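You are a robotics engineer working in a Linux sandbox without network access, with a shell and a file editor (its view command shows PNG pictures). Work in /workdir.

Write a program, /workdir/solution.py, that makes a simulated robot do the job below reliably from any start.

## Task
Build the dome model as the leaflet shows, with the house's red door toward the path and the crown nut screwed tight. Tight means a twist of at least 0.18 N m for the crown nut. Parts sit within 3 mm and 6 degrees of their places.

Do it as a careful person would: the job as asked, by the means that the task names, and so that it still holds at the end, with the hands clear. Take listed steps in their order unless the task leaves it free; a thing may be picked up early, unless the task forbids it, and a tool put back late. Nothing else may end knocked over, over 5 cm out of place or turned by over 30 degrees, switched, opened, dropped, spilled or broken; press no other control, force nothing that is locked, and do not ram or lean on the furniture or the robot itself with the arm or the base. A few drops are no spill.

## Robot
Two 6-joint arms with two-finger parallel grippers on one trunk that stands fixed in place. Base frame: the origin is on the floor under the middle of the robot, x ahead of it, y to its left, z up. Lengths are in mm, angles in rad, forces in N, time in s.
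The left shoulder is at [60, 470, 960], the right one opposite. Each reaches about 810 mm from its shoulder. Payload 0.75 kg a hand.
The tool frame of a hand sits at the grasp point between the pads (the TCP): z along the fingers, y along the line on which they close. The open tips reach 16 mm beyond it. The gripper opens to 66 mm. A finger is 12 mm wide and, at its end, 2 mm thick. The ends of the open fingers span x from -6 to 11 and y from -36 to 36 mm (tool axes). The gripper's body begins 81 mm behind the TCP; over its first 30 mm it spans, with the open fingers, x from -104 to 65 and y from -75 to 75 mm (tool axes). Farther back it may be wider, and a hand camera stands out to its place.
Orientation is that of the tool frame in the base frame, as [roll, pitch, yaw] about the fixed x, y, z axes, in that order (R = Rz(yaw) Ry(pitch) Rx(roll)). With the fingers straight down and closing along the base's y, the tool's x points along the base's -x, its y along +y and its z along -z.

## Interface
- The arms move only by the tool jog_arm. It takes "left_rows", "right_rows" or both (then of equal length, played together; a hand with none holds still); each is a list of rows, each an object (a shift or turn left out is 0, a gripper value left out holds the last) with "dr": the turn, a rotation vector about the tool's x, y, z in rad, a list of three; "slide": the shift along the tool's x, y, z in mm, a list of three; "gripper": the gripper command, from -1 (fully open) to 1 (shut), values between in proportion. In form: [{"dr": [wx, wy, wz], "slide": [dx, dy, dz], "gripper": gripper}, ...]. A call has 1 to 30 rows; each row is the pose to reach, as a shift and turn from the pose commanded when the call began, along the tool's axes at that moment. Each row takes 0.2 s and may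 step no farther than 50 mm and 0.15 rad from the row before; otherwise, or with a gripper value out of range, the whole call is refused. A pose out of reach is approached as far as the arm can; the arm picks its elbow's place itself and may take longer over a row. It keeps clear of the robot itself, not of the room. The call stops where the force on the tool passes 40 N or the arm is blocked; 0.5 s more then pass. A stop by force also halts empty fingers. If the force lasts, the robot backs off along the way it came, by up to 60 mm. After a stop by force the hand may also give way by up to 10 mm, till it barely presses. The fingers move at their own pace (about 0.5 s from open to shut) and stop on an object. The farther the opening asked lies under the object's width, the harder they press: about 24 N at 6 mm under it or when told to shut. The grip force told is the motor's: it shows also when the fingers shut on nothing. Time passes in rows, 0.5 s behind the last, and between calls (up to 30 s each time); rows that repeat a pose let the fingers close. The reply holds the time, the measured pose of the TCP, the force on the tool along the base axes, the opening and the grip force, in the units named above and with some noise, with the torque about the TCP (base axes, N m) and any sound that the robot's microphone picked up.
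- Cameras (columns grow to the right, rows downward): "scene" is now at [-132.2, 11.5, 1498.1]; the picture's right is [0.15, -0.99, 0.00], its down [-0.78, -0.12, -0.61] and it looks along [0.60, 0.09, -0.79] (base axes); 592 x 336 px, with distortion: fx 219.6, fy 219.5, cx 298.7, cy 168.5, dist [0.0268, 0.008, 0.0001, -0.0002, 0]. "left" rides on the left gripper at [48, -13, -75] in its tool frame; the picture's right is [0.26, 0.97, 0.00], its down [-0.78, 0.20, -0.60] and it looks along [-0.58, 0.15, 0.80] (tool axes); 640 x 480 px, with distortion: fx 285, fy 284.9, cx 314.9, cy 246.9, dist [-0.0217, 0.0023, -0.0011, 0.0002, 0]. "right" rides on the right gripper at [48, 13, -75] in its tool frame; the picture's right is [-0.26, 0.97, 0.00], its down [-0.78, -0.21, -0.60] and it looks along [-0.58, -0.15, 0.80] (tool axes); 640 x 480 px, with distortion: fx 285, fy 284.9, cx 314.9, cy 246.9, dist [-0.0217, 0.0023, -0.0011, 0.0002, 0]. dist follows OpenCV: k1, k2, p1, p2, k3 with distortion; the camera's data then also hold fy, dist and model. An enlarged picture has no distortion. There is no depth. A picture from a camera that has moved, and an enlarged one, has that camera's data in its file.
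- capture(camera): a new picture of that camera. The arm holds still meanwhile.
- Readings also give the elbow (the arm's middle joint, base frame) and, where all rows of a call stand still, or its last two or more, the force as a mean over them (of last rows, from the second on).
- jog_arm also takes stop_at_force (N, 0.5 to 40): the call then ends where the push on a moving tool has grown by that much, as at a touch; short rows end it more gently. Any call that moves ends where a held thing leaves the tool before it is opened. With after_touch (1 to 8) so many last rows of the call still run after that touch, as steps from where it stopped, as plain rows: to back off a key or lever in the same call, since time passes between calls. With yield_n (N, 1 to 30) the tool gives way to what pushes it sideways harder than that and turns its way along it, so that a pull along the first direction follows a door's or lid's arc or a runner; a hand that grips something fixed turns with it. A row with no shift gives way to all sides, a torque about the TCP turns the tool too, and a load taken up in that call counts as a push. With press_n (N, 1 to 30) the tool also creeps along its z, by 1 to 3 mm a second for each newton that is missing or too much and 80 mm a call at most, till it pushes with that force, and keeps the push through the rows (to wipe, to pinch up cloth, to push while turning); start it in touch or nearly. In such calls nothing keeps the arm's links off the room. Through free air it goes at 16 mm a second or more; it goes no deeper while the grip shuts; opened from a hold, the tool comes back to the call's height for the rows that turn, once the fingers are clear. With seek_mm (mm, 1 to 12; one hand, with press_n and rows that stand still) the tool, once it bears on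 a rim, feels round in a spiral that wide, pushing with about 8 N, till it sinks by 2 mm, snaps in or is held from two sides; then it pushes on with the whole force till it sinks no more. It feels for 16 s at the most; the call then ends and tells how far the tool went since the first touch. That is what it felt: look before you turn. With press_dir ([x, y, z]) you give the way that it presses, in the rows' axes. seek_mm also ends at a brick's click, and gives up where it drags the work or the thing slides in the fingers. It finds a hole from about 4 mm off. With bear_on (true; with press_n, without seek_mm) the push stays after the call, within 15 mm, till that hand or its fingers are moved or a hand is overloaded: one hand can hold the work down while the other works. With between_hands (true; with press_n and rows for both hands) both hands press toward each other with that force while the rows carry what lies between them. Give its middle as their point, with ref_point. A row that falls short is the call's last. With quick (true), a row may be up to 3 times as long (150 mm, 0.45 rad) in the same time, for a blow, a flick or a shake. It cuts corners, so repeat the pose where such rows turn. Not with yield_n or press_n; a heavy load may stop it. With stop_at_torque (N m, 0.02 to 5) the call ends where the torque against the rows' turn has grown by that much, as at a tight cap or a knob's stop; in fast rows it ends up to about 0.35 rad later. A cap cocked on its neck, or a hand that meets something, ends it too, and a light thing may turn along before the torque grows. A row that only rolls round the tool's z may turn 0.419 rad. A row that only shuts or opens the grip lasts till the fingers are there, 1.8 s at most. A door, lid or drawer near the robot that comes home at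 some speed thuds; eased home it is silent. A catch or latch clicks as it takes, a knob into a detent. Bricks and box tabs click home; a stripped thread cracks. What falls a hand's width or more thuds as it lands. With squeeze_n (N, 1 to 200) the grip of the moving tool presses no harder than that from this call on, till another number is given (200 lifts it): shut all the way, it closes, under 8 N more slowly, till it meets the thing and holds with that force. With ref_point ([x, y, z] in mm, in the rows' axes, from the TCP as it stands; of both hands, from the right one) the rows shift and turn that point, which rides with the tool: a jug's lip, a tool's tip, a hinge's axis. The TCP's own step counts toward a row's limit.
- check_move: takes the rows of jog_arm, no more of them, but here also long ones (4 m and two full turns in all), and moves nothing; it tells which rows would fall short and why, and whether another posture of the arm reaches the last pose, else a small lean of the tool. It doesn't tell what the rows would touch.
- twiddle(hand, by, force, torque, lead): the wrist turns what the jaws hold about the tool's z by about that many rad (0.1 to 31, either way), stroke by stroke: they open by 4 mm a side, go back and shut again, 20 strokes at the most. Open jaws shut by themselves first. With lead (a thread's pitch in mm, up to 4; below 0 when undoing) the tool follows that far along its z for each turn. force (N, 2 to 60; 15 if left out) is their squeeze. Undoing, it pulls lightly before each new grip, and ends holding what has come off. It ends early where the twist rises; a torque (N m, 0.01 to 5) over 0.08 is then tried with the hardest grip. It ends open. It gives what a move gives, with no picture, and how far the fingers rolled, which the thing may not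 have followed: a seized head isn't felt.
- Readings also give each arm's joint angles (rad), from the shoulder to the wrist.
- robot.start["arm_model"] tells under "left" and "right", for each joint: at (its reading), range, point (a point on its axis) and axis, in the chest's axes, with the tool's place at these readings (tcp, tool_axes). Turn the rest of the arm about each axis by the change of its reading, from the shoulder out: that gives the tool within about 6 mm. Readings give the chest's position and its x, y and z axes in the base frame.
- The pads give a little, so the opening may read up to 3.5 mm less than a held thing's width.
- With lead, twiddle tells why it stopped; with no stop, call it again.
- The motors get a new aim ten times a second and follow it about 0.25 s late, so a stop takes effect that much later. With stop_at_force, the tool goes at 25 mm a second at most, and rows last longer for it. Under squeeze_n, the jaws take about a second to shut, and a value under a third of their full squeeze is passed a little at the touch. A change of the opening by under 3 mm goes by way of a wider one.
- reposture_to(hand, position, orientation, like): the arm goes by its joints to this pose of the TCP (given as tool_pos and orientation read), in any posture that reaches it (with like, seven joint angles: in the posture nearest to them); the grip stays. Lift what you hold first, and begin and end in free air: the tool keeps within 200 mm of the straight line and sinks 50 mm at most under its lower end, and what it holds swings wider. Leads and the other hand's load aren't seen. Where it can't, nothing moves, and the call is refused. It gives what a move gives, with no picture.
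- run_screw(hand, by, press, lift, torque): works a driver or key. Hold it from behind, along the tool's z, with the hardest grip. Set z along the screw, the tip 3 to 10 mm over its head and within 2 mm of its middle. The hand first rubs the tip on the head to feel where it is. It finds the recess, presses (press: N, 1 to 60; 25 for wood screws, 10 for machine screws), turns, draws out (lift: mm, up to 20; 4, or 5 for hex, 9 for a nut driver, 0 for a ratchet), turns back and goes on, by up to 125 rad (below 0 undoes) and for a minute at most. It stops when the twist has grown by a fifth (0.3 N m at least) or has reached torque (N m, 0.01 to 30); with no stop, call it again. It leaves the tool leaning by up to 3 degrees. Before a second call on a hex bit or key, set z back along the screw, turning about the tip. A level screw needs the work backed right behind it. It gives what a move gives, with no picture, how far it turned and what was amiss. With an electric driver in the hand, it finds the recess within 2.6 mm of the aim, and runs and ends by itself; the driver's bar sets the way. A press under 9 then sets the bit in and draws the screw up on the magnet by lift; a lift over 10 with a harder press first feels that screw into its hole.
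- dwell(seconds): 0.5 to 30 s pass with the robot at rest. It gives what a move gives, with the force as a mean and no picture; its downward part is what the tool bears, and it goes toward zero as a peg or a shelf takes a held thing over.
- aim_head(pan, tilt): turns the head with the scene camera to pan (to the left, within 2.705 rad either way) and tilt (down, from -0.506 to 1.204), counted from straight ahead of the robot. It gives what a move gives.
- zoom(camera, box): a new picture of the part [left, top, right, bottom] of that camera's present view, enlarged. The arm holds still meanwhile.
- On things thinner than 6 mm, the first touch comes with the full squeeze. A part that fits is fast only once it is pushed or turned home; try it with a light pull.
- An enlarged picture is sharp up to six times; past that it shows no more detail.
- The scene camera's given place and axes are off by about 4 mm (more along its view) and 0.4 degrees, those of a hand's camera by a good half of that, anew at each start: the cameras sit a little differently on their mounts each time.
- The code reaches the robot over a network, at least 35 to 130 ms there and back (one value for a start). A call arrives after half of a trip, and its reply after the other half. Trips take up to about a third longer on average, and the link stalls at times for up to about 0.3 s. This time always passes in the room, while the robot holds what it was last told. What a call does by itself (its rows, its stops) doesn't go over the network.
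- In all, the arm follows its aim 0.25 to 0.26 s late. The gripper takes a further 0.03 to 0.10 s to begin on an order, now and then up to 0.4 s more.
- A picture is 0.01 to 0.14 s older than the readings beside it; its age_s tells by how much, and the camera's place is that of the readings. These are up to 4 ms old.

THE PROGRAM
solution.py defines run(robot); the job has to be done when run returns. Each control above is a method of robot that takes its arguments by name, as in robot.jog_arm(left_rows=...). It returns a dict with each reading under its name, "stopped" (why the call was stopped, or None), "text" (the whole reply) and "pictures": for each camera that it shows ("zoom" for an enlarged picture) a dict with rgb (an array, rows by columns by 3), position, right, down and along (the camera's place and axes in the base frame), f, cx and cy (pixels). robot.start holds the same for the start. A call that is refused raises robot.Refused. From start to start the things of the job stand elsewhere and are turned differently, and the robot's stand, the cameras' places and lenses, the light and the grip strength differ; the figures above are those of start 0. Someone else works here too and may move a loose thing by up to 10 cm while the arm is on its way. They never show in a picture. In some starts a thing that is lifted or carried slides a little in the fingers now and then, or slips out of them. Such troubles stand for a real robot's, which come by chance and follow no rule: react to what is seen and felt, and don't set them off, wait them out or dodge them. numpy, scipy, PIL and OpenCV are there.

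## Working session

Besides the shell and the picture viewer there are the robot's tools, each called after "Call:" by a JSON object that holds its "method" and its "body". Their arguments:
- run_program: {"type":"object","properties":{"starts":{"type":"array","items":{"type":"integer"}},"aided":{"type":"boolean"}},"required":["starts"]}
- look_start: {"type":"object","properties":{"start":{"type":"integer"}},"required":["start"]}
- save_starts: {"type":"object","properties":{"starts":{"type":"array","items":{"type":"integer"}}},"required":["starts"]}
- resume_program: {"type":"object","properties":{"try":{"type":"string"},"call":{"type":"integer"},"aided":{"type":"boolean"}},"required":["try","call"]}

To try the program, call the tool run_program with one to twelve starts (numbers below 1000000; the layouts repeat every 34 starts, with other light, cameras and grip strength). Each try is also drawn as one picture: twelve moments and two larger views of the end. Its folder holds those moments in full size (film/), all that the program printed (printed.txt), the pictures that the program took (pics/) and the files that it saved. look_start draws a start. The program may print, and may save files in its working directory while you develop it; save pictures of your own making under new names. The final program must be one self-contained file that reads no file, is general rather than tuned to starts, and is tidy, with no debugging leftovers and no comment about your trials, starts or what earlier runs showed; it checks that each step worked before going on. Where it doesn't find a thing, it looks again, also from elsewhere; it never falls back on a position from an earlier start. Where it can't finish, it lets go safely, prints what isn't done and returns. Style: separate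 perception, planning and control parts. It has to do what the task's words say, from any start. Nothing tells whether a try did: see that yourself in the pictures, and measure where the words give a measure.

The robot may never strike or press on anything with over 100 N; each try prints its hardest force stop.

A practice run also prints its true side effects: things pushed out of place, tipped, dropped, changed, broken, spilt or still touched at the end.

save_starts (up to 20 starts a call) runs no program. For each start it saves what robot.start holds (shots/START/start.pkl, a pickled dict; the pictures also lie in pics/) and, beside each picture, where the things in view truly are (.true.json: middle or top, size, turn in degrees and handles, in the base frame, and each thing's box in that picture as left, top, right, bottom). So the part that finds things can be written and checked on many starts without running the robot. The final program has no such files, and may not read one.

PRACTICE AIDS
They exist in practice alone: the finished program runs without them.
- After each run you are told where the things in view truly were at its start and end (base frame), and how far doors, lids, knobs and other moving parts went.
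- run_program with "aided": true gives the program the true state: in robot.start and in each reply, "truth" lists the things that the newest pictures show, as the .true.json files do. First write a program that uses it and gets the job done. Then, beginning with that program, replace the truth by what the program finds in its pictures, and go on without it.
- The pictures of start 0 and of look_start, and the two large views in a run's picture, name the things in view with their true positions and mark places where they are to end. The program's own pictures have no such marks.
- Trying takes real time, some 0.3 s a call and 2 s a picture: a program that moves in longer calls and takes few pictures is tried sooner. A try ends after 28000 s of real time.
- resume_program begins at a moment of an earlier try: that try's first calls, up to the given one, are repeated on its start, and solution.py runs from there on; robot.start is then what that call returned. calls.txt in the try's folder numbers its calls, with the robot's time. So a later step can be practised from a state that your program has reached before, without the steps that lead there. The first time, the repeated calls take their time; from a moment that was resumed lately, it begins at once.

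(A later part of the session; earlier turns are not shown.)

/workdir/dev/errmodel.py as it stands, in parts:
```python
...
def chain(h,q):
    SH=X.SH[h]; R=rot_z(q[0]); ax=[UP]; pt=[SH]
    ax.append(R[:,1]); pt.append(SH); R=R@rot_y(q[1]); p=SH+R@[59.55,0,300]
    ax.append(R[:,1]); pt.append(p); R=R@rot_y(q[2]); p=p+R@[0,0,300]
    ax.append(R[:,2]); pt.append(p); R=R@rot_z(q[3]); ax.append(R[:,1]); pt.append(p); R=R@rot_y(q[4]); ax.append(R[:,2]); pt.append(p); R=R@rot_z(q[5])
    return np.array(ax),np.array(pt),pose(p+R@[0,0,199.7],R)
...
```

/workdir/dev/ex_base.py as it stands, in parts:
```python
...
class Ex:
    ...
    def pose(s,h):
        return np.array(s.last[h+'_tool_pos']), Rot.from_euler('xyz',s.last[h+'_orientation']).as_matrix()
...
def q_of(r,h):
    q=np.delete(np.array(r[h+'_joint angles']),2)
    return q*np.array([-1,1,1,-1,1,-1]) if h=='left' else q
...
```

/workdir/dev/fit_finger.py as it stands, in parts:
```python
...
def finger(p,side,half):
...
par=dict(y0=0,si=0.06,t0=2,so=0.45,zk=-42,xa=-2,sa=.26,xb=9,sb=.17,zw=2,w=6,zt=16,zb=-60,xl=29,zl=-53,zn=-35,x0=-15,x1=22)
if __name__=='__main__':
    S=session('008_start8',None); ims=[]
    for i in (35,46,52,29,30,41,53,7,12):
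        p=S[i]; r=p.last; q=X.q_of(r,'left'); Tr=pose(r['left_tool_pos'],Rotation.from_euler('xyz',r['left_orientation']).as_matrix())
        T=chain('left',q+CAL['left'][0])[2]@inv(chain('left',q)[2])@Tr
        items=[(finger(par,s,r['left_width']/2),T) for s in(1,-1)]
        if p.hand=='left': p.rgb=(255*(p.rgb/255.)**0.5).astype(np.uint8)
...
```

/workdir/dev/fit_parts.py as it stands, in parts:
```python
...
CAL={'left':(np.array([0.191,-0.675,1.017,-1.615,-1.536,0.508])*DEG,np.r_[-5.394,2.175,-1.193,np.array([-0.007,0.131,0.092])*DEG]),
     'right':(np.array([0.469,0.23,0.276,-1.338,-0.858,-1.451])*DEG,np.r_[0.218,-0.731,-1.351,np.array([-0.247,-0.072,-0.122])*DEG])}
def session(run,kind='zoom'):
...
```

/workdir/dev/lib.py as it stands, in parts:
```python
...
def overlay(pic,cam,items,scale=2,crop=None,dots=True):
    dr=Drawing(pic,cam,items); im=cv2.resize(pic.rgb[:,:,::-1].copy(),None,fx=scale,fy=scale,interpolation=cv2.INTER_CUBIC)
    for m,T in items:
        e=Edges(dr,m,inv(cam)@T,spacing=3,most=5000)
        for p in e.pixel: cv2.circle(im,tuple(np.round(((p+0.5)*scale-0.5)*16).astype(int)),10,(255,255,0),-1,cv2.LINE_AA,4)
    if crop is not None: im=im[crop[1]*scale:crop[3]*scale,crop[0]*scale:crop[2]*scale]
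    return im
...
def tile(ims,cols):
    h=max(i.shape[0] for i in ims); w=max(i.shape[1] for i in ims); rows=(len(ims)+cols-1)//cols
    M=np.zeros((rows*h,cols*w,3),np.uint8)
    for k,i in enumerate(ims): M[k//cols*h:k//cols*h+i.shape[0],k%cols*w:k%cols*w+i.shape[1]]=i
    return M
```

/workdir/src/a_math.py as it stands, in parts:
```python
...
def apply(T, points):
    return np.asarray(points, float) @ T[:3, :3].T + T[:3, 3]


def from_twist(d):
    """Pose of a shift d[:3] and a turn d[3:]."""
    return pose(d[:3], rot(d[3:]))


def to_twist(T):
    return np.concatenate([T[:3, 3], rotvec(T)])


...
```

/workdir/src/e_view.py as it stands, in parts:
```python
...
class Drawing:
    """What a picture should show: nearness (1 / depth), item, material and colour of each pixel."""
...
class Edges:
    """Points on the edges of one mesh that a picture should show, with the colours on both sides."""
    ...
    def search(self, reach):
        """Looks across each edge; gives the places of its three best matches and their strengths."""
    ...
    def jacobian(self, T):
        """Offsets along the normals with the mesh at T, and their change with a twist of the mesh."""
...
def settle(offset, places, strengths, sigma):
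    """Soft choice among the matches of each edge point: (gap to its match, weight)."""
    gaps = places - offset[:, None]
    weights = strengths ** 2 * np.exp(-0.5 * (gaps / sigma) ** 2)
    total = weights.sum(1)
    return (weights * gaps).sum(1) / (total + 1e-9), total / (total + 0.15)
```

View /tmp/m.png

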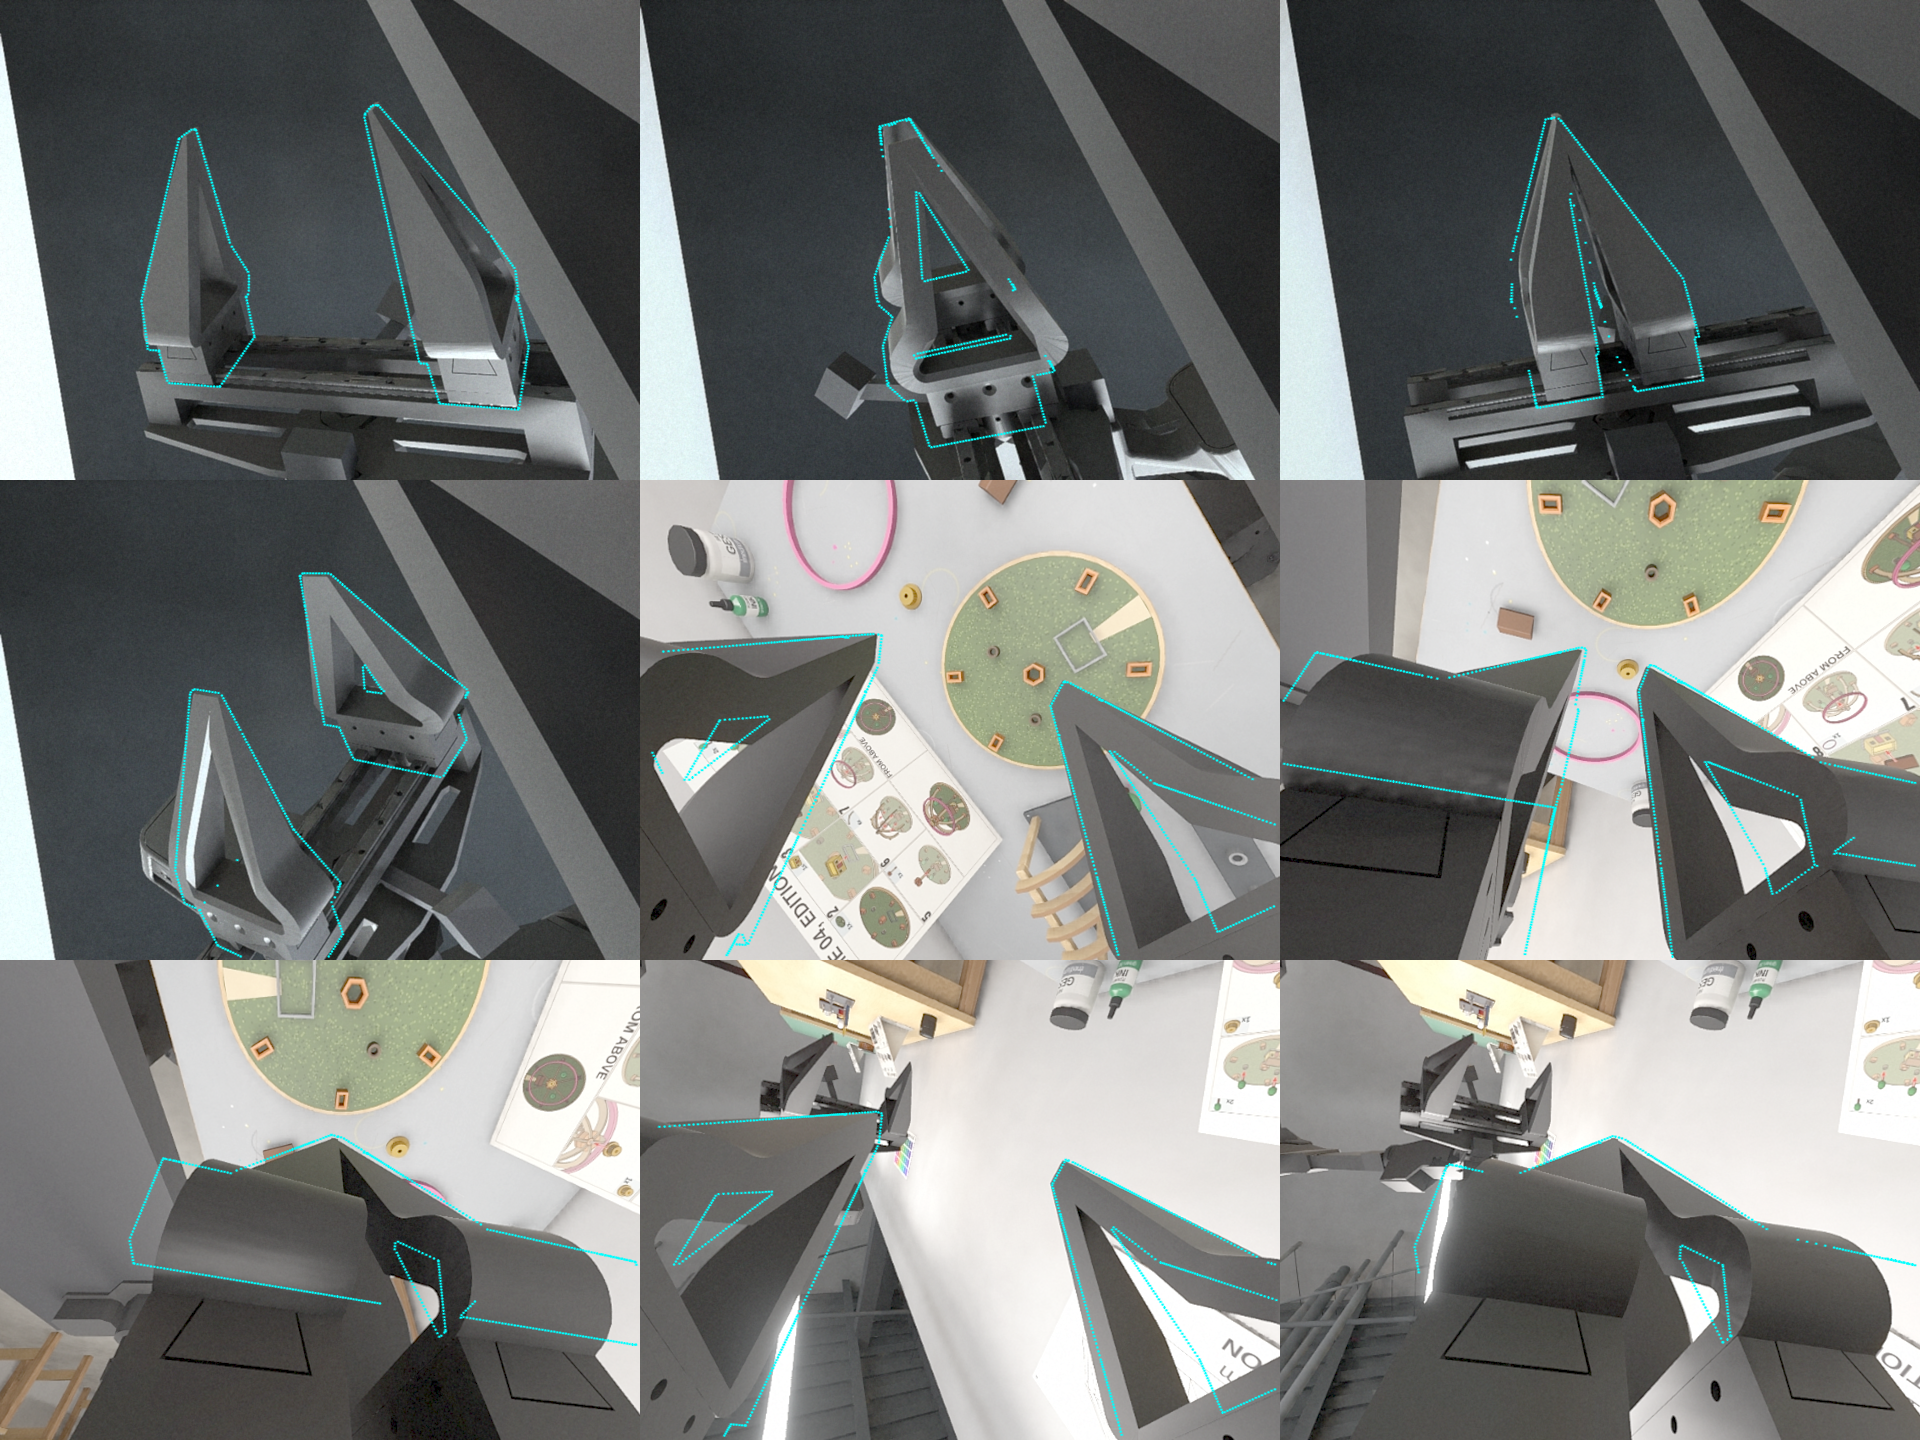

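```bash
cd /workdir/dev; cat > fit_finger2.py <<'E'
from fit_finger import *
S=session('008_start8',None)
par.update(si=0.09,so=0.42,zk=-40,zb=-61,xl=28)
free=['y0','si','t0','so','xa','sa','xb','sb','zt','zk']
sig=dict(y0=1,si=.05,t0=1,so=.05,xa=2,sa=.05,xb=2,sb=.05,zt=2,zk=3)
pics=[]
for i in (30,41,53,12,18,23,36,47,35,46,52,29,40,17,22):
    p=S[i]; r=p.last; q=X.q_of(r,'left'); Tr=pose(r['left_tool_pos'],Rotation.from_euler('xyz',r['left_orientation']).as_matrix())
    T=chain('left',q+CAL['left'][0])[2]@inv(chain('left',q)[2])@Tr
    p.cam=inv(T)@p.cam; p.w=r['left_width']; p.c0=p.cam.copy(); pics.append(p)
    if p.hand=='right': p.smooth=np.clip(220-1.7*p.smooth,10,255)
mount=np.zeros(6)
for rd,reach in enumerate((10,7,5,4)):
    obs=[]
    for v,p in enumerate(pics):
        mk=lambda a:[(finger(a,s,p.w/2),np.eye(4)) for s in(1,-1)]
        items=mk(par); dr=Drawing(p,p.cam,items); dW=[]
        for k in free:
            a=dict(par); a[k]+=1e-3; dW.append([(m.points-m0.points)/1e-3 for (m,_),(m0,_) in zip(mk(a),items)])
        for o,(m,T) in enumerate(items):
            rel=inv(p.cam); e=Edges(dr,m,rel,spacing=2,most=1500)
            if not len(e): continue
            off,J=e.jacobian(rel); pw=J[:,:3]
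            Jp=np.stack([((d[o][e.ends[:,0]]*(1-e.share)+d[o][e.ends[:,1]]*e.share)*pw).sum(1) for d in dW],1)
            pc=apply(rel,e.points); pl=pw@p.cam[:3,:3]; a,b=e.search(reach)
            xa=par['xa']-par['sa']*(16-e.points[:,2]); xb=par['xb']+par['sb']*(16-e.points[:,2])
            ok=(e.points[:,2]>-33)&((abs(e.points[:,0]-xa)<.3)|(abs(e.points[:,0]-xb)<.3)|(e.points[:,2]>par['zt']-.1))
            obs.append((0 if p.hand=='left' else v,Jp[ok],-np.c_[pl,np.cross(pc,pl)][ok],a[ok],b[ok]))
    nf=len(free); N=nf+6*len(pics); x=np.zeros(N)
    pri=np.r_[[1/sig[k]**2 for k in free],np.repeat([1/.3**2,1/.001**2],3),np.tile(np.repeat([1/1.5**2,1/.004**2],3),len(pics)-1)]
    x0=np.r_[np.zeros(nf),np.concatenate([to_twist(inv(p.cam)@p.c0) for p in pics])]
    for s in np.r_[np.geomspace(reach*0.6,0.8,8),0.8,0.8]:
        H=np.diag(pri); b=pri*(x0-x); rs=[];ws=[]
        for v,Jp,Jc,pl,st in obs:
            idx=np.r_[np.arange(nf),nf+6*v+np.arange(6)]; J=np.c_[Jp,Jc]
            r,w=settle(J@x[idx],pl,st,s); rs.append(r); ws.append(w); w=w/max(s,1)**2/4
            H[np.ix_(idx,idx)]+=J.T@(J*w[:,None]); b[idx]+=J.T@(w*r)
        x+=np.linalg.solve(H,b)
    for i,k in enumerate(free): par[k]+=x[i]
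    for v,p in enumerate(pics):
        v=0 if p.hand=='left' else v; p.cam=p.cam@from_twist(x[nf+6*v:nf+6*v+6])
    r=np.concatenate(rs);w=np.concatenate(ws); print(len(r),w.mean(),np.sqrt((w*r*r).sum()/w.sum()))
C=np.linalg.inv(H); print(', '.join(f'{k}={par[k]:.3f}({np.sqrt(C[i,i]):.3f})' for i,k in enumerate(free)))
for p in pics: print(to_twist(inv(p.c0)@p.cam))
ims=[]
for p in pics[:3]+pics[8:11]:
    if p.hand=='left': p.rgb=(255*(p.rgb/255.)**0.5).astype(np.uint8)
    ims.append(overlay(p,p.cam,[(finger(par,s,p.w/2),np.eye(4)) for s in(1,-1)],1))
cv2.imwrite('/tmp/m.png',tile(ims,3))
E
python3 fit_finger2.py
```

```text
3938 0.4404888214067545 0.5875387728840168
3978 0.44717401689022007 0.5637849194803485
3988 0.44919695052229586 0.5585522663028002
3991 0.45021877414642025 0.5551228530488169
y0=0.062(0.093), si=0.106(0.003), t0=0.307(0.150), so=0.451(0.004), xa=-1.249(0.343), sa=0.374(0.006), xb=8.436(0.300), sb=0.196(0.002), zt=14.407(0.270), zk=-40.000(3.000)
[ 1.082  0.182  0.197 -0.     0.     0.001]
[ 1.082  0.182  0.197 -0.     0.     0.001]
[ 1.082  0.182  0.197 -0.     0.     0.001]
[ 1.082  0.182  0.197 -0.     0.     0.001]
[ 1.082  0.182  0.197 -0.     0.     0.001]
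[ 1.082  0.182  0.197 -0.     0.     0.001]
[ 1.082  0.182  0.197 -0.     0.     0.001]
[ 1.082  0.182  0.197 -0.     0.     0.001]
[-0.195  1.709  0.229 -0.003 -0.     0.002]
[-0.217  1.272 -0.34  -0.003 -0.    -0.001]
[-0.583  0.938  0.116 -0.002 -0.001  0.001]
[ 1.513  0.285  1.936 -0.002 -0.003  0.002]
[-0.183  1.731 -0.277 -0.003 -0.001  0.003]
[ 1.236  0.489  1.568 -0.002 -0.003  0.003]
[-0.173 -0.109  0.055  0.001 -0.001  0.002]
```

View /tmp/m.png

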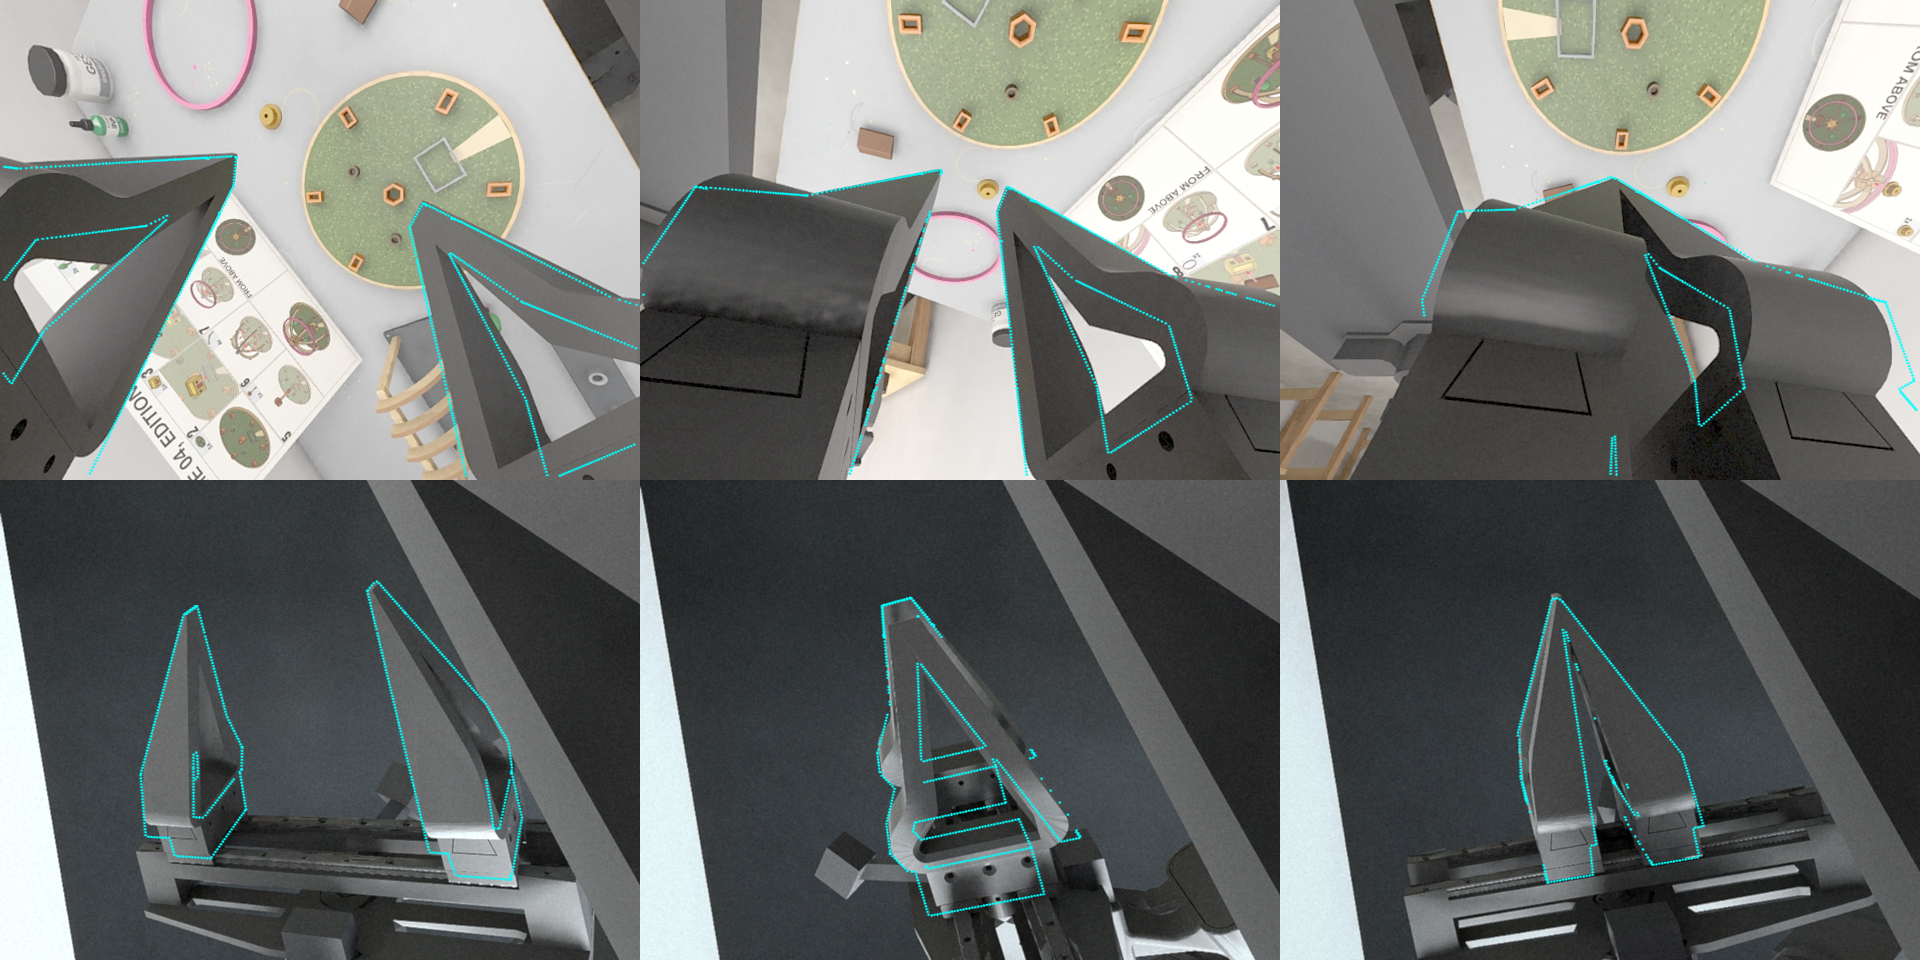

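```bash
cd /workdir/dev
cat fine.py fine2.py; sed -n '/^def run/,$p' ../solution.py; python3 - <<'E'
import pickle
log=pickle.load(open('/workdir/runs/010_start8/log.pkl','rb'))
print(len(log)); print(log[5][1]); print(log[5][2]['text']); print(log[5][2].keys())
E
```

```text
from lib import *
import ex_base as X
log=pickle.load(open('/workdir/runs/008_start8/log.pkl','rb'))
L=[l for l in log if l[0]=='jog_arm'][-96:]
A=np.vstack([np.load(f'/workdir/runs/008_start8/fine{a}.npy') for a in range(3)])
R=X.tool_R(0.6,0.6); P=np.array([530,-30,930.])
qc=np.array([X.ik('right',P+a[:3],R) for a in A])
qm=np.array([X.q_of(l[2],'right') for l in L])
qi=np.array([X.ik('right',np.array(l[2]['right_tool_pos']),Rotation.from_euler('xyz',l[2]['right_orientation']).as_matrix()) for l in L])
q0=qc[-1]; print(q0)
np.set_printoptions(precision=1,linewidth=220)
for j in range(6):
    print('j',j); print(' c',np.round((qc[:40,j]-q0[j])*1e3).astype(int)); print(' m',np.round((qm[:40,j]-q0[j])*1e3).astype(int)); print(' e',np.round((qm[:40,j]-qc[:40,j])*1e3).astype(int))
print('ik-joint diff sd',(qi-qm).std(0)*1e3,(qi-qm).mean(0)*1e3)
print('err range',(qm-qc).min(0)*1e3,(qm-qc).max(0)*1e3)
t=2*np.pi/4096
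for j in range(6): print(j,'quant',abs(np.exp(2j*np.pi*qm[:,j]/t).mean()),abs(np.exp(2j*np.pi*qi[:,j]/t).mean()))
from lib import *
import ex_base as X
from errmodel import grav
X.QLO[:]=-9;X.QHI[:]=9
D=pickle.load(open('/workdir/runs/009_start8/D.pkl','rb'))
np.set_printoptions(precision=1,linewidth=220)
q0=X.ik('right',np.array([530,-30,930.]),X.tool_R(0.6,0.6))
for j in range(3):
    S=[d for d in D if d[0] in(f'up{j}',f'dn{j}')]
    qc=np.array([d[2] for d in S])-q0; qi=np.array([X.ik(d[1],d[3],d[4]) for d in S])-q0
    print('j',j);print(' c',' '.join(f'{v:5.1f}' for v in qc[:,j]*1e3))
    for k in range(3): print(f'm{k}',' '.join(f'{v:5.1f}' for v in qi[:,k]*1e3))
U=[d for d in D if d[0]=='U'];Dn=[d for d in D if d[0]=='D']
for u,d in zip(U,Dn):
    a=X.ik(u[1],u[3],u[4])-u[2]; b=X.ik(d[1],d[3],d[4])-d[2]
    print(u[1][0],u[2],'sag',(a+b)/2*1e3,'half',(b-a)/2*1e3,'g',grav(u[1],u[2]))
print()
S=[d for d in D if d[0] in('up2','dn2')]
p0,R0=X.fk('right',q0)
for d in S:
    pc,Rc=X.fk('right',d[2])
    print(f'{(d[2]-q0)[2]*1e3:6.1f}',pc-p0,d[3]-p0,rotvec(d[4]@R0.T)*1e3,(d[7]-q0)*1e3,d[5])
def run(robot):
    e=Ex(robot); h='right'; P=np.array([530,-30,930.]); R=tool_R(0.6,0.6); q0=ik(h,P,R)
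    def rows(L,tag):
        p0,R0=e.cmd[h]
        r=e.call('jog_arm',**{h+'_rows':[dict(slide=list(R0.T@(p-p0)),dr=list(logr(R0.T@Rr))) for p,Rr in L]}); e.cmd[h]=L[-1]
        p,Rm=e.pose(h)
        if tag: print(f'{tag:8s}',L[-1][0]-P,p-P,logr(Rm@R.T)*1e3,(q_of(r,h)-q0)*1e3,np.array(r[h+'_contact_force']),r['clock'])
    e.gotoq(h,q0)
    for k in range(6): rows([(P,R)],'zero')
    for k in range(2): rows([(P,R)]*10,'zero10')
    for k in range(5): rows([(P+[0,0,25],R)]*2+[(P+[0,0,12],R),(P,R)],'updown')
    for k in range(5): rows([(P+[0,0,25],R)]*2+[(P+[0,0,12],R),(P,R),(P,R),(P,R)],'updown+')
    for k in range(1,13): rows([(P+[0,0,-0.3*k],R)],'tiny')
    for k in range(1,13): rows([(P+[0,0,-3.6-0.3*k],R)]*4,'tiny4')
    rows([(P+[0,0,25],R)]*2+[(P+[0,0,12],R),(P,R)],'updown')
    for k in range(1,13): rows([(P+[0,0,-2.0*k],R)],'2mm')
    rows([(P+[0,0,25],R)]*2+[(P+[0,0,12],R),(P,R)],'updown')
    for k in range(1,13): rows([(P+[0,0,-2.0*k],R)]*3,'2mm x3')
    e.save()
69
{'right_rows': [{'slide': [np.float64(0.0), np.float64(0.0), np.float64(0.0)], 'dr': [np.float64(0.0), np.float64(0.0), np.float64(0.0)]}]}
clock: 6.2
left_tool_pos: [403.7, 355.1, 1014.7]
left_orientation: [3.136, -0.012, 3.14]
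left_contact_force: [1.1, -0.9, -0.1]
left_mean force: [0.74, 0.0, 0.51]
left_ft_torque: [0.0, 0.07, 0.01]
left_width: 66.0
left_grip_force: 0.0
left_joint angles: [0.323, 0.03, 0.0, 1.688, -0.002, 1.44, 0.321]
left_elbow: [125.0, 448.0, 1257.9]
right_tool_pos: [529.0, -29.9, 932.5]
right_orientation: [3.142, 0.581, -2.541]
right_contact_force: [-3.5, -4.9, -0.5]
right_mean force: [-4.12, -4.01, 0.38]
right_ft_torque: [-0.02, 0.01, 0.0]
right_width: 66.0
right_grip_force: 0.1
right_joint angles: [0.784, 0.703, 0.0, 1.038, -0.134, 0.833, 0.244]
right_elbow: [229.1, -301.0, 1150.2]
right joints allow a turn about the tool's z of: [2.793, -3.316]
chest position: [0.2, 0.0, 959.9]
chest axes: [[1.0, 0.0, 0.0], [0.0, 1.0, 0.0], [0.0, 0.0, 1.0]]
head pan, tilt: [0.305, 0.881]
dict_keys(['stopped', 'text', 'clock', 'left_tool_pos', 'left_orientation', 'left_contact_force', 'left_mean force', 'left_ft_torque', 'left_width', 'left_grip_force', 'left_joint angles', 'left_elbow', 'right_tool_pos', 'right_orientation', 'right_contact_force', 'right_mean force', 'right_ft_torque', 'right_width', 'right_grip_force', 'right_joint angles', 'right_elbow', "right joints allow a turn about the tool's z of", 'chest position', 'chest axes', 'head pan, tilt'])
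```

```bash
cd /workdir; cat runs/010_start8/printed.txt | cut -c1-190; python3 - <<'E'
import pickle,numpy as np
log=pickle.load(open('/workdir/runs/010_start8/log.pkl','rb'))
print([round(l[4],2) for l in log[:30]])
for l in log[:26]: print(l[2]['chest position'],l[2]['chest axes'][0], l[2]['right_ft_torque'])
E
```

```text
zero     [0. 0. 0.] [-1.1  0.   2.8] [-11.   15.5   0.4] [ -0.6   5.6 -27.9  12.1  40.5 -11.8] [-4.1 -4.4  0.2] 3.0
zero     [0. 0. 0.] [-1.   0.1  2.7] [-11.   15.5   0.4] [ -0.6   6.6 -27.9  12.1  40.5 -11.8] [-5.3 -3.9  1. ] 3.8
zero     [0. 0. 0.] [-1.   0.1  2.7] [-11.   15.5   0.4] [ -0.6   6.6 -27.9  12.1  40.5 -11.8] [-4.9 -4.1 -1.2] 4.6
zero     [0. 0. 0.] [-1.   0.1  2.6] [-11.   15.5   0.4] [ -0.6   6.6 -27.9  12.1  40.5 -11.8] [-3.7 -4.5  0.1] 5.3
zero     [0. 0. 0.] [-1.   0.1  2.5] [-11.   15.5   0.4] [ -0.6   6.6 -27.9  12.1  40.5 -11.8] [-3.5 -4.9 -0.5] 6.2
zero     [0. 0. 0.] [-0.9  0.1  2.5] [-11.   15.5   0.4] [ -0.6   6.6 -27.9  12.1  40.5 -11.8] [-3.4 -4.3  0.3] 6.9
zero10   [0. 0. 0.] [-0.8  0.2  2.3] [-11.   15.5   0.4] [ -0.6   8.6 -28.9  12.1  40.5 -11.8] [-3.4 -3.8  0.3] 9.5
zero10   [0. 0. 0.] [-0.7  0.3  1.9] [-11.   15.5   0.4] [ -0.6   8.6 -28.9  12.1  40.5 -11.8] [-3.5 -2.1 -0.2] 12.1
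updown   [0. 0. 0.] [-0.7  1.2  3.1] [-8.5 14.8  6.5] [ -0.6   8.6 -32.9  15.1  40.5 -18.8] [0.9 0.7 1.5] 13.5
updown   [0. 0. 0.] [1.1 2.4 4.8] [-6.8 12.3  4.5] [ -0.6  13.6 -47.9  15.1  47.5 -18.8] [ 0.6 -0.1  3.2] 14.9
updown   [0. 0. 0.] [-0.3  1.   1. ] [-12.1  18.4   5.9] [ -0.6  13.6 -37.9  15.1  43.5 -18.8] [3.1 2.8 0.8] 16.3
updown   [0. 0. 0.] [-0.9  0.  -2.6] [-13.2  20.1   1.9] [ -0.6  13.6 -25.9  12.1  34.5 -11.8] [3.9 4.4 0.9] 17.7
updown   [0. 0. 0.] [0.5 2.  2.6] [-7.4 13.1  4.5] [ -0.6  13.6 -39.9  13.1  40.5 -16.8] [1.3 2.6 2.1] 19.1
updown+  [0. 0. 0.] [-0.8  0.1 -3.2] [-14.   19.5   3.3] [ -0.6  13.6 -23.9  12.1  33.5 -12.8] [4.8 4.2 1.2] 20.9
updown+  [0. 0. 0.] [-0.4  0.9 -1.2] [-10.5  15.9   3.8] [ -0.6  13.6 -27.9  12.1  33.5 -12.8] [3.2 2.6 0.7] 22.7
updown+  [0. 0. 0.] [-0.7  0.1 -3.4] [-12.3  17.1   0.3] [ -0.6  13.6 -20.9  10.1  27.5  -7.8] [4.4 3.9 0.8] 24.5
updown+  [0. 0. 0.] [-1.2 -0.4 -4. ] [-13.2  20.1   0.9] [ -0.6  12.6 -18.9  10.1  31.5  -7.8] [4.7 4.5 1.5] 26.3
updown+  [0. 0. 0.] [-1.4  0.  -3.5] [-14.   19.5   3.3] [  0.4  12.6 -20.9  12.1  31.5 -12.8] [4.6 5.2 1.5] 28.1
tiny     [ 0.   0.  -0.3] [-1.4  0.  -3.6] [-14.   19.5   3.3] [  0.4  12.6 -20.9  12.1  31.5 -12.8] [ 0.6  0.3 -0.6] 28.9
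tiny     [ 0.   0.  -0.6] [-1.4  0.  -3.6] [-14.   19.5   3.3] [  0.4  12.6 -20.9  12.1  31.5 -12.8] [-0.7 -0.4 -0.8] 29.6
tiny     [ 0.   0.  -0.9] [-1.3 -0.1 -3.8] [-13.2  20.1   2.9] [  0.4  12.6 -18.9  12.1  29.5 -11.8] [4.7 3.8 0.7] 30.4
tiny     [ 0.   0.  -1.2] [-1.4 -0.2 -3.9] [-13.2  20.1   2.9] [  0.4  12.6 -18.9  10.1  29.5 -11.8] [4.  3.8 0.6] 31.2
tiny     [ 0.   0.  -1.5] [-1.4 -0.2 -4.2] [-13.2  20.1   2.9] [  0.4  12.6 -16.9  10.1  27.5 -11.8] [3.9 4.4 0.9] 32.0
tiny     [ 0.   0.  -1.8] [-1.5 -0.2 -4.2] [-13.3  20.    3.8] [  0.4  12.6 -16.9  10.1  27.5 -11.8] [0.7 0.2 1.4] 32.8
tiny     [ 0.   0.  -2.1] [-1.4 -0.1 -4.2] [-12.9  17.8   4.3] [  0.4  12.6 -16.9  10.1  27.5 -11.8] [0.8 1.1 1. ] 33.6
tiny     [ 0.   0.  -2.4] [-1.4 -0.1 -4.2] [-12.9  17.8   4.3] [  0.4  12.6 -16.9  10.1  27.5 -11.8] [0.9 0.5 1. ] 34.4
tiny     [ 0.   0.  -2.7] [-1.4 -0.1 -4.3] [-12.9  17.8   4.3] [  0.4  12.6 -16.9  10.1  27.5 -11.8] [1.1 0.8 1.1] 35.2
tiny     [ 0.  0. -3.] [-1.3 -0.1 -4.3] [-12.   18.4   2.9] [  0.4  12.6 -16.9  10.1  26.5  -9.8] [-1.3 -0.7  0.1] 36.0
tiny     [ 0.   0.  -3.3] [-1.   0.1 -4.1] [-11.6  16.3   0.4] [  0.4  12.6 -16.9  10.1  24.5  -7.8] [3.9 3.2 1.4] 36.8
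tiny     [ 0.   0.  -3.6] [-1.   0.1 -4.2] [-11.6  16.3   0.4] [  0.4  12.6 -16.9   8.1  24.5  -7.8] [ 0.8 -0.3  0.6] 37.6
tiny4    [ 0.   0.  -3.9] [-1.2  0.  -4.9] [-11.7  16.2   2.3] [  0.4  12.6 -13.9   8.1  20.5  -7.8] [2.1 1.9 1.1] 39.0
tiny4    [ 0.   0.  -4.2] [-1.4  0.  -5.5] [-11.7  16.2   2.3] [  0.4  12.6 -11.9   8.1  19.5  -7.8] [3.  2.2 0.4] 40.4
tiny4    [ 0.   0.  -4.5] [-1.4 -0.1 -5.8] [-11.7  16.2   2.3] [  0.4  12.6 -11.9   8.1  19.5  -7.8] [2.7 2.  1.1] 41.8
tiny4    [ 0.   0.  -4.8] [-1.5 -0.1 -5.9] [-11.7  16.2   2.3] [ 0.4 12.6 -9.9  8.1 19.5 -7.8] [1.7 1.8 0.7] 43.2
tiny4    [ 0.   0.  -5.1] [-1.6 -0.3 -6.3] [-11.7  16.2   2.3] [ 0.4 12.6 -9.9  8.1 19.5 -7.8] [ 0.1 -1.4  0.3] 44.6
tiny4    [ 0.   0.  -5.4] [-1.7 -0.3 -6.7] [-11.7  16.2   2.3] [ 0.4 12.6 -9.9  8.1 17.5 -7.8] [3.6 3.7 2.3] 46.0
tiny4    [ 0.   0.  -5.7] [-1.8 -0.4 -7.2] [-11.7  16.2   2.3] [ 0.4 12.6 -7.9  8.1 15.5 -7.8] [2.7 2.7 1.7] 47.4
tiny4    [ 0.  0. -6.] [-1.8 -0.4 -7.4] [-12.2  18.3   2.8] [ 0.4 12.6 -6.9  8.1 15.5 -7.8] [-0.9 -0.7  0.9] 48.8
tiny4    [ 0.   0.  -6.3] [-1.8 -0.4 -7.5] [-12.2  18.3   2.8] [ 0.4 13.6 -6.9  8.1 15.5 -7.8] [-0.6 -1.  -0.1] 50.1
tiny4    [ 0.   0.  -6.6] [-2.  -0.5 -9. ] [-12.9  17.9   3.3] [ 0.4 13.6 -0.9  8.1 10.5 -7.8] [4.1 3.3 1.5] 51.5
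tiny4    [ 0.   0.  -6.9] [-2.1 -0.6 -9.5] [-13.3  18.8   2.4] [ 0.4 12.6  0.1  8.1  8.5 -5.8] [3.2 3.  0.9] 52.9
tiny4    [ 0.   0.  -7.2] [-2.3 -0.6 -9.9] [-13.3  18.8   2.4] [ 0.4 12.6  0.1  8.1  8.5 -5.8] [3.7 3.6 1.5] 54.3
updown   [0. 0. 0.] [-2.8 -1.9 -5.1] [-17.5  23.2   0.7] [ 0.4  8.6 -9.9 10.1 31.5 -7.8] [6.  6.4 1.4] 55.7
2mm      [ 0.  0. -2.] [-2.5 -1.5 -4.8] [-15.1  21.2   0.3] [ 0.4  8.6 -7.9  8.1 27.5 -5.8] [-0.8  0.2 -0.1] 56.5
2mm      [ 0.  0. -4.] [-2.4 -0.9 -5.3] [-12.2  18.3   1.8] [ 0.4  8.6 -4.9  8.1 20.5 -7.8] [3.  2.9 0.8] 57.3
2mm      [ 0.  0. -6.] [-2.2 -0.6 -5.1] [-11.7  16.2   0.3] [ 0.4  8.6 -4.9  8.1 17.5 -5.8] [ 0.1 -1.1  1. ] 58.1
2mm      [ 0.  0. -8.] [-1.7  0.  -4.7] [-7.4 13.1  1.5] [ 0.4  8.6 -4.9  8.1 12.5 -5.8] [2.1 1.8 2.4] 58.9
2mm      [  0.   0. -10.] [-1.3  0.4 -5.3] [-5.7 10.6  3.5] [ 0.4  8.6 -0.9  8.1  5.5 -5.8] [1.3 0.8 2.9] 59.7
2mm      [  0.   0. -12.] [-2.2 -0.3 -8.8] [-7.4 13.1  2.5] [ 0.4  8.6  7.1  6.1 -1.5 -5.8] [1.4 2.  1.6] 60.5
2mm      [  0.   0. -14.] [-1.8  0.  -8.9] [-5.7 10.6  3.5] [ 0.4  8.6  9.1  6.1 -7.5 -2.8] [1.  0.7 2.5] 61.3
2mm      [  0.   0. -16.] [ -2.    0.1 -10.5] [-5.7 10.6  1.5] [  0.4  10.6  13.1   5.1 -10.5  -2.8] [0.9 1.2 2.6] 62.2
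2mm      [  0.   0. -18.] [ -2.   -0.1 -13.3] [-6.3 11.5  3.5] [  0.4  13.6  14.1   5.1 -14.5  -0.8] [-1.7 -1.   1.6] 63.0
2mm      [  0.   0. -20.] [ -1.8   0.6 -13.8] [-3.2  9.9  3.6] [  0.4  13.6  16.1   5.1 -21.5  -0.8] [ 0.2 -0.1  3.1] 63.7
2mm      [  0.   0. -22.] [ -1.4   0.5 -16.5] [-4.6  9.   2.5] [  0.4  17.6  20.1   3.1 -26.5   1.2] [0.6 0.3 2.1] 64.5
2mm      [  0.   0. -24.] [ -1.2   0.8 -17.9] [-4.6  9.   2.5] [  0.4  20.6  20.1   3.1 -28.5   1.2] [ 0.2 -0.4  2.5] 65.3
updown   [0. 0. 0.] [-2.2  0.6 -3.5] [-13.2  20.1   1.9] [  2.4  13.6 -23.9  10.1  34.5  -9.8] [4.8 4.1 1.2] 66.7
2mm x3   [ 0.  0. -2.] [-1.8  0.9 -3.5] [-12.3  17.1   0.3] [  2.4  13.6 -21.9   8.1  29.5  -5.8] [3.6 3.5 1.2] 67.9
2mm x3   [ 0.  0. -4.] [-2.4  0.4 -6.8] [-13.2  20.1   1.9] [  2.4  13.6 -11.9   8.1  20.5  -5.8] [4.4 3.5 0.8] 69.1
2mm x3   [ 0.  0. -6.] [-2.4  0.5 -6.9] [-13.2  20.1   1.9] [  2.4  13.6 -11.9   8.1  20.5  -5.8] [1.1 1.4 1.3] 70.3
2mm x3   [ 0.  0. -8.] [-1.9  1.  -6.7] [-10.5  15.9   2.8] [ 2.4 13.6 -9.9  8.1 15.5 -5.8] [2.4 2.3 2.3] 71.5
2mm x3   [  0.   0. -10.] [-1.7  1.4 -7.8] [-7.4 13.1  2.5] [ 2.4 13.6 -6.9  6.1  6.5 -4.8] [1.8 2.1 1.3] 72.7
2mm x3   [  0.   0. -12.] [ -1.8   1.3 -10. ] [-7.4 13.1  2.5] [ 2.4 13.6  0.1  6.1 -1.5 -4.8] [2.6 2.  2.1] 73.9
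2mm x3   [  0.   0. -14.] [ -2.    1.1 -11.4] [-7.4 13.1  4.5] [ 2.4 15.6  6.1  6.1 -5.5 -4.8] [1.9 2.4 2.5] 75.1
2mm x3   [  0.   0. -16.] [ -1.9   1.  -12. ] [-5.1  9.8  2.5] [  2.4  15.6   7.1   3.1 -10.5  -0.8] [1.4 1.2 2. ] 76.3
2mm x3   [  0.   0. -18.] [ -2.1   1.1 -13.7] [-5.1  9.8  2.5] [  2.4  15.6  13.1   3.1 -15.5  -0.8] [0.7 0.8 3.2] 77.5
2mm x3   [  0.   0. -20.] [ -1.9   1.1 -14.6] [-4.6  9.   2.5] [  2.4  15.6  16.1   3.1 -21.5   1.2] [1.7 0.5 2.4] 78.7
2mm x3   [  0.   0. -22.] [ -1.8   1.2 -16.9] [-4.6  9.   2.5] [  2.4  19.6  20.1   1.1 -28.5   2.2] [1.8 1.2 1.8] 79.8
2mm x3   [  0.   0. -24.] [ -1.8   1.4 -18.5] [-4.6  9.   4.5] [  2.4  19.6  25.1   1.1 -33.5   1.2] [0.3 0.2 2.9] 81.0
[1.79, 0.68, 0.68, 0.76, 0.74, 2.25, 0.75, 1.99, 1.92, 1.83, 1.24, 1.16, 1.07, 2.23, 1.76, 1.67, 1.48, 2.17, 1.38, 0.65, 0.66, 1.51, 0.65, 0.67, 0.65, 0.65, 0.67, 0.7, 1.42, 0.67]
[0.2, 0.0, 959.9] [1.0, 0.0, 0.0] [-0.07, 0.05, -0.04]
[0.2, 0.0, 959.9] [1.0, 0.0, 0.0] [-0.03, -0.01, -0.01]
[0.2, 0.0, 959.9] [1.0, 0.0, 0.0] [-0.02, -0.04, 0.02]
[0.2, 0.0, 959.9] [1.0, 0.0, 0.0] [0.01, 0.0, -0.01]
[0.2, 0.0, 959.9] [1.0, 0.0, 0.0] [0.02, 0.0, 0.0]
[0.2, 0.0, 959.9] [1.0, 0.0, 0.0] [-0.02, 0.01, 0.0]
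[0.2, 0.0, 959.9] [1.0, 0.0, 0.0] [0.0, -0.01, -0.02]
[0.2, 0.0, 959.9] [1.0, 0.0, 0.0] [-0.03, -0.01, -0.01]
[0.2, 0.0, 959.9] [1.0, 0.0, 0.0] [-0.01, -0.01, 0.0]
[0.2, 0.0, 959.9] [1.0, 0.0, 0.0] [-0.02, 0.1, -0.01]
[0.2, 0.0, 959.9] [1.0, 0.0, 0.0] [-0.03, 0.15, 0.0]
[0.2, 0.0, 959.9] [1.0, 0.0, 0.0] [-0.02, 0.19, -0.01]
[0.2, 0.0, 959.9] [1.0, 0.0, 0.0] [-0.03, 0.16, -0.05]
[0.2, 0.0, 959.9] [1.0, 0.0, 0.0] [-0.07, 0.09, -0.05]
[0.2, 0.0, 959.9] [1.0, 0.0, 0.0] [-0.07, 0.15, -0.02]
[0.2, 0.0, 959.9] [1.0, 0.0, 0.0] [-0.1, 0.14, 0.02]
[0.2, 0.0, 959.9] [1.0, 0.0, 0.0] [-0.09, 0.13, -0.04]
[0.2, 0.0, 959.9] [1.0, 0.0, 0.0] [-0.05, 0.13, -0.02]
[0.2, 0.0, 959.9] [1.0, 0.0, 0.0] [-0.05, 0.13, -0.04]
[0.2, 0.0, 959.9] [1.0, 0.0, 0.0] [0.01, 0.08, -0.03]
[0.2, 0.0, 959.9] [1.0, 0.0, 0.0] [-0.03, 0.05, -0.01]
[0.2, 0.0, 959.9] [1.0, 0.0, 0.0] [-0.07, 0.16, 0.0]
[0.2, 0.0, 959.9] [1.0, 0.0, 0.0] [-0.07, 0.13, -0.03]
[0.2, 0.0, 959.9] [1.0, 0.0, 0.0] [-0.04, 0.13, -0.02]
[0.2, 0.0, 959.9] [1.0, 0.0, 0.0] [0.0, 0.06, -0.04]
[0.2, 0.0, 959.9] [1.0, 0.0, 0.0] [-0.06, 0.13, -0.06]
```

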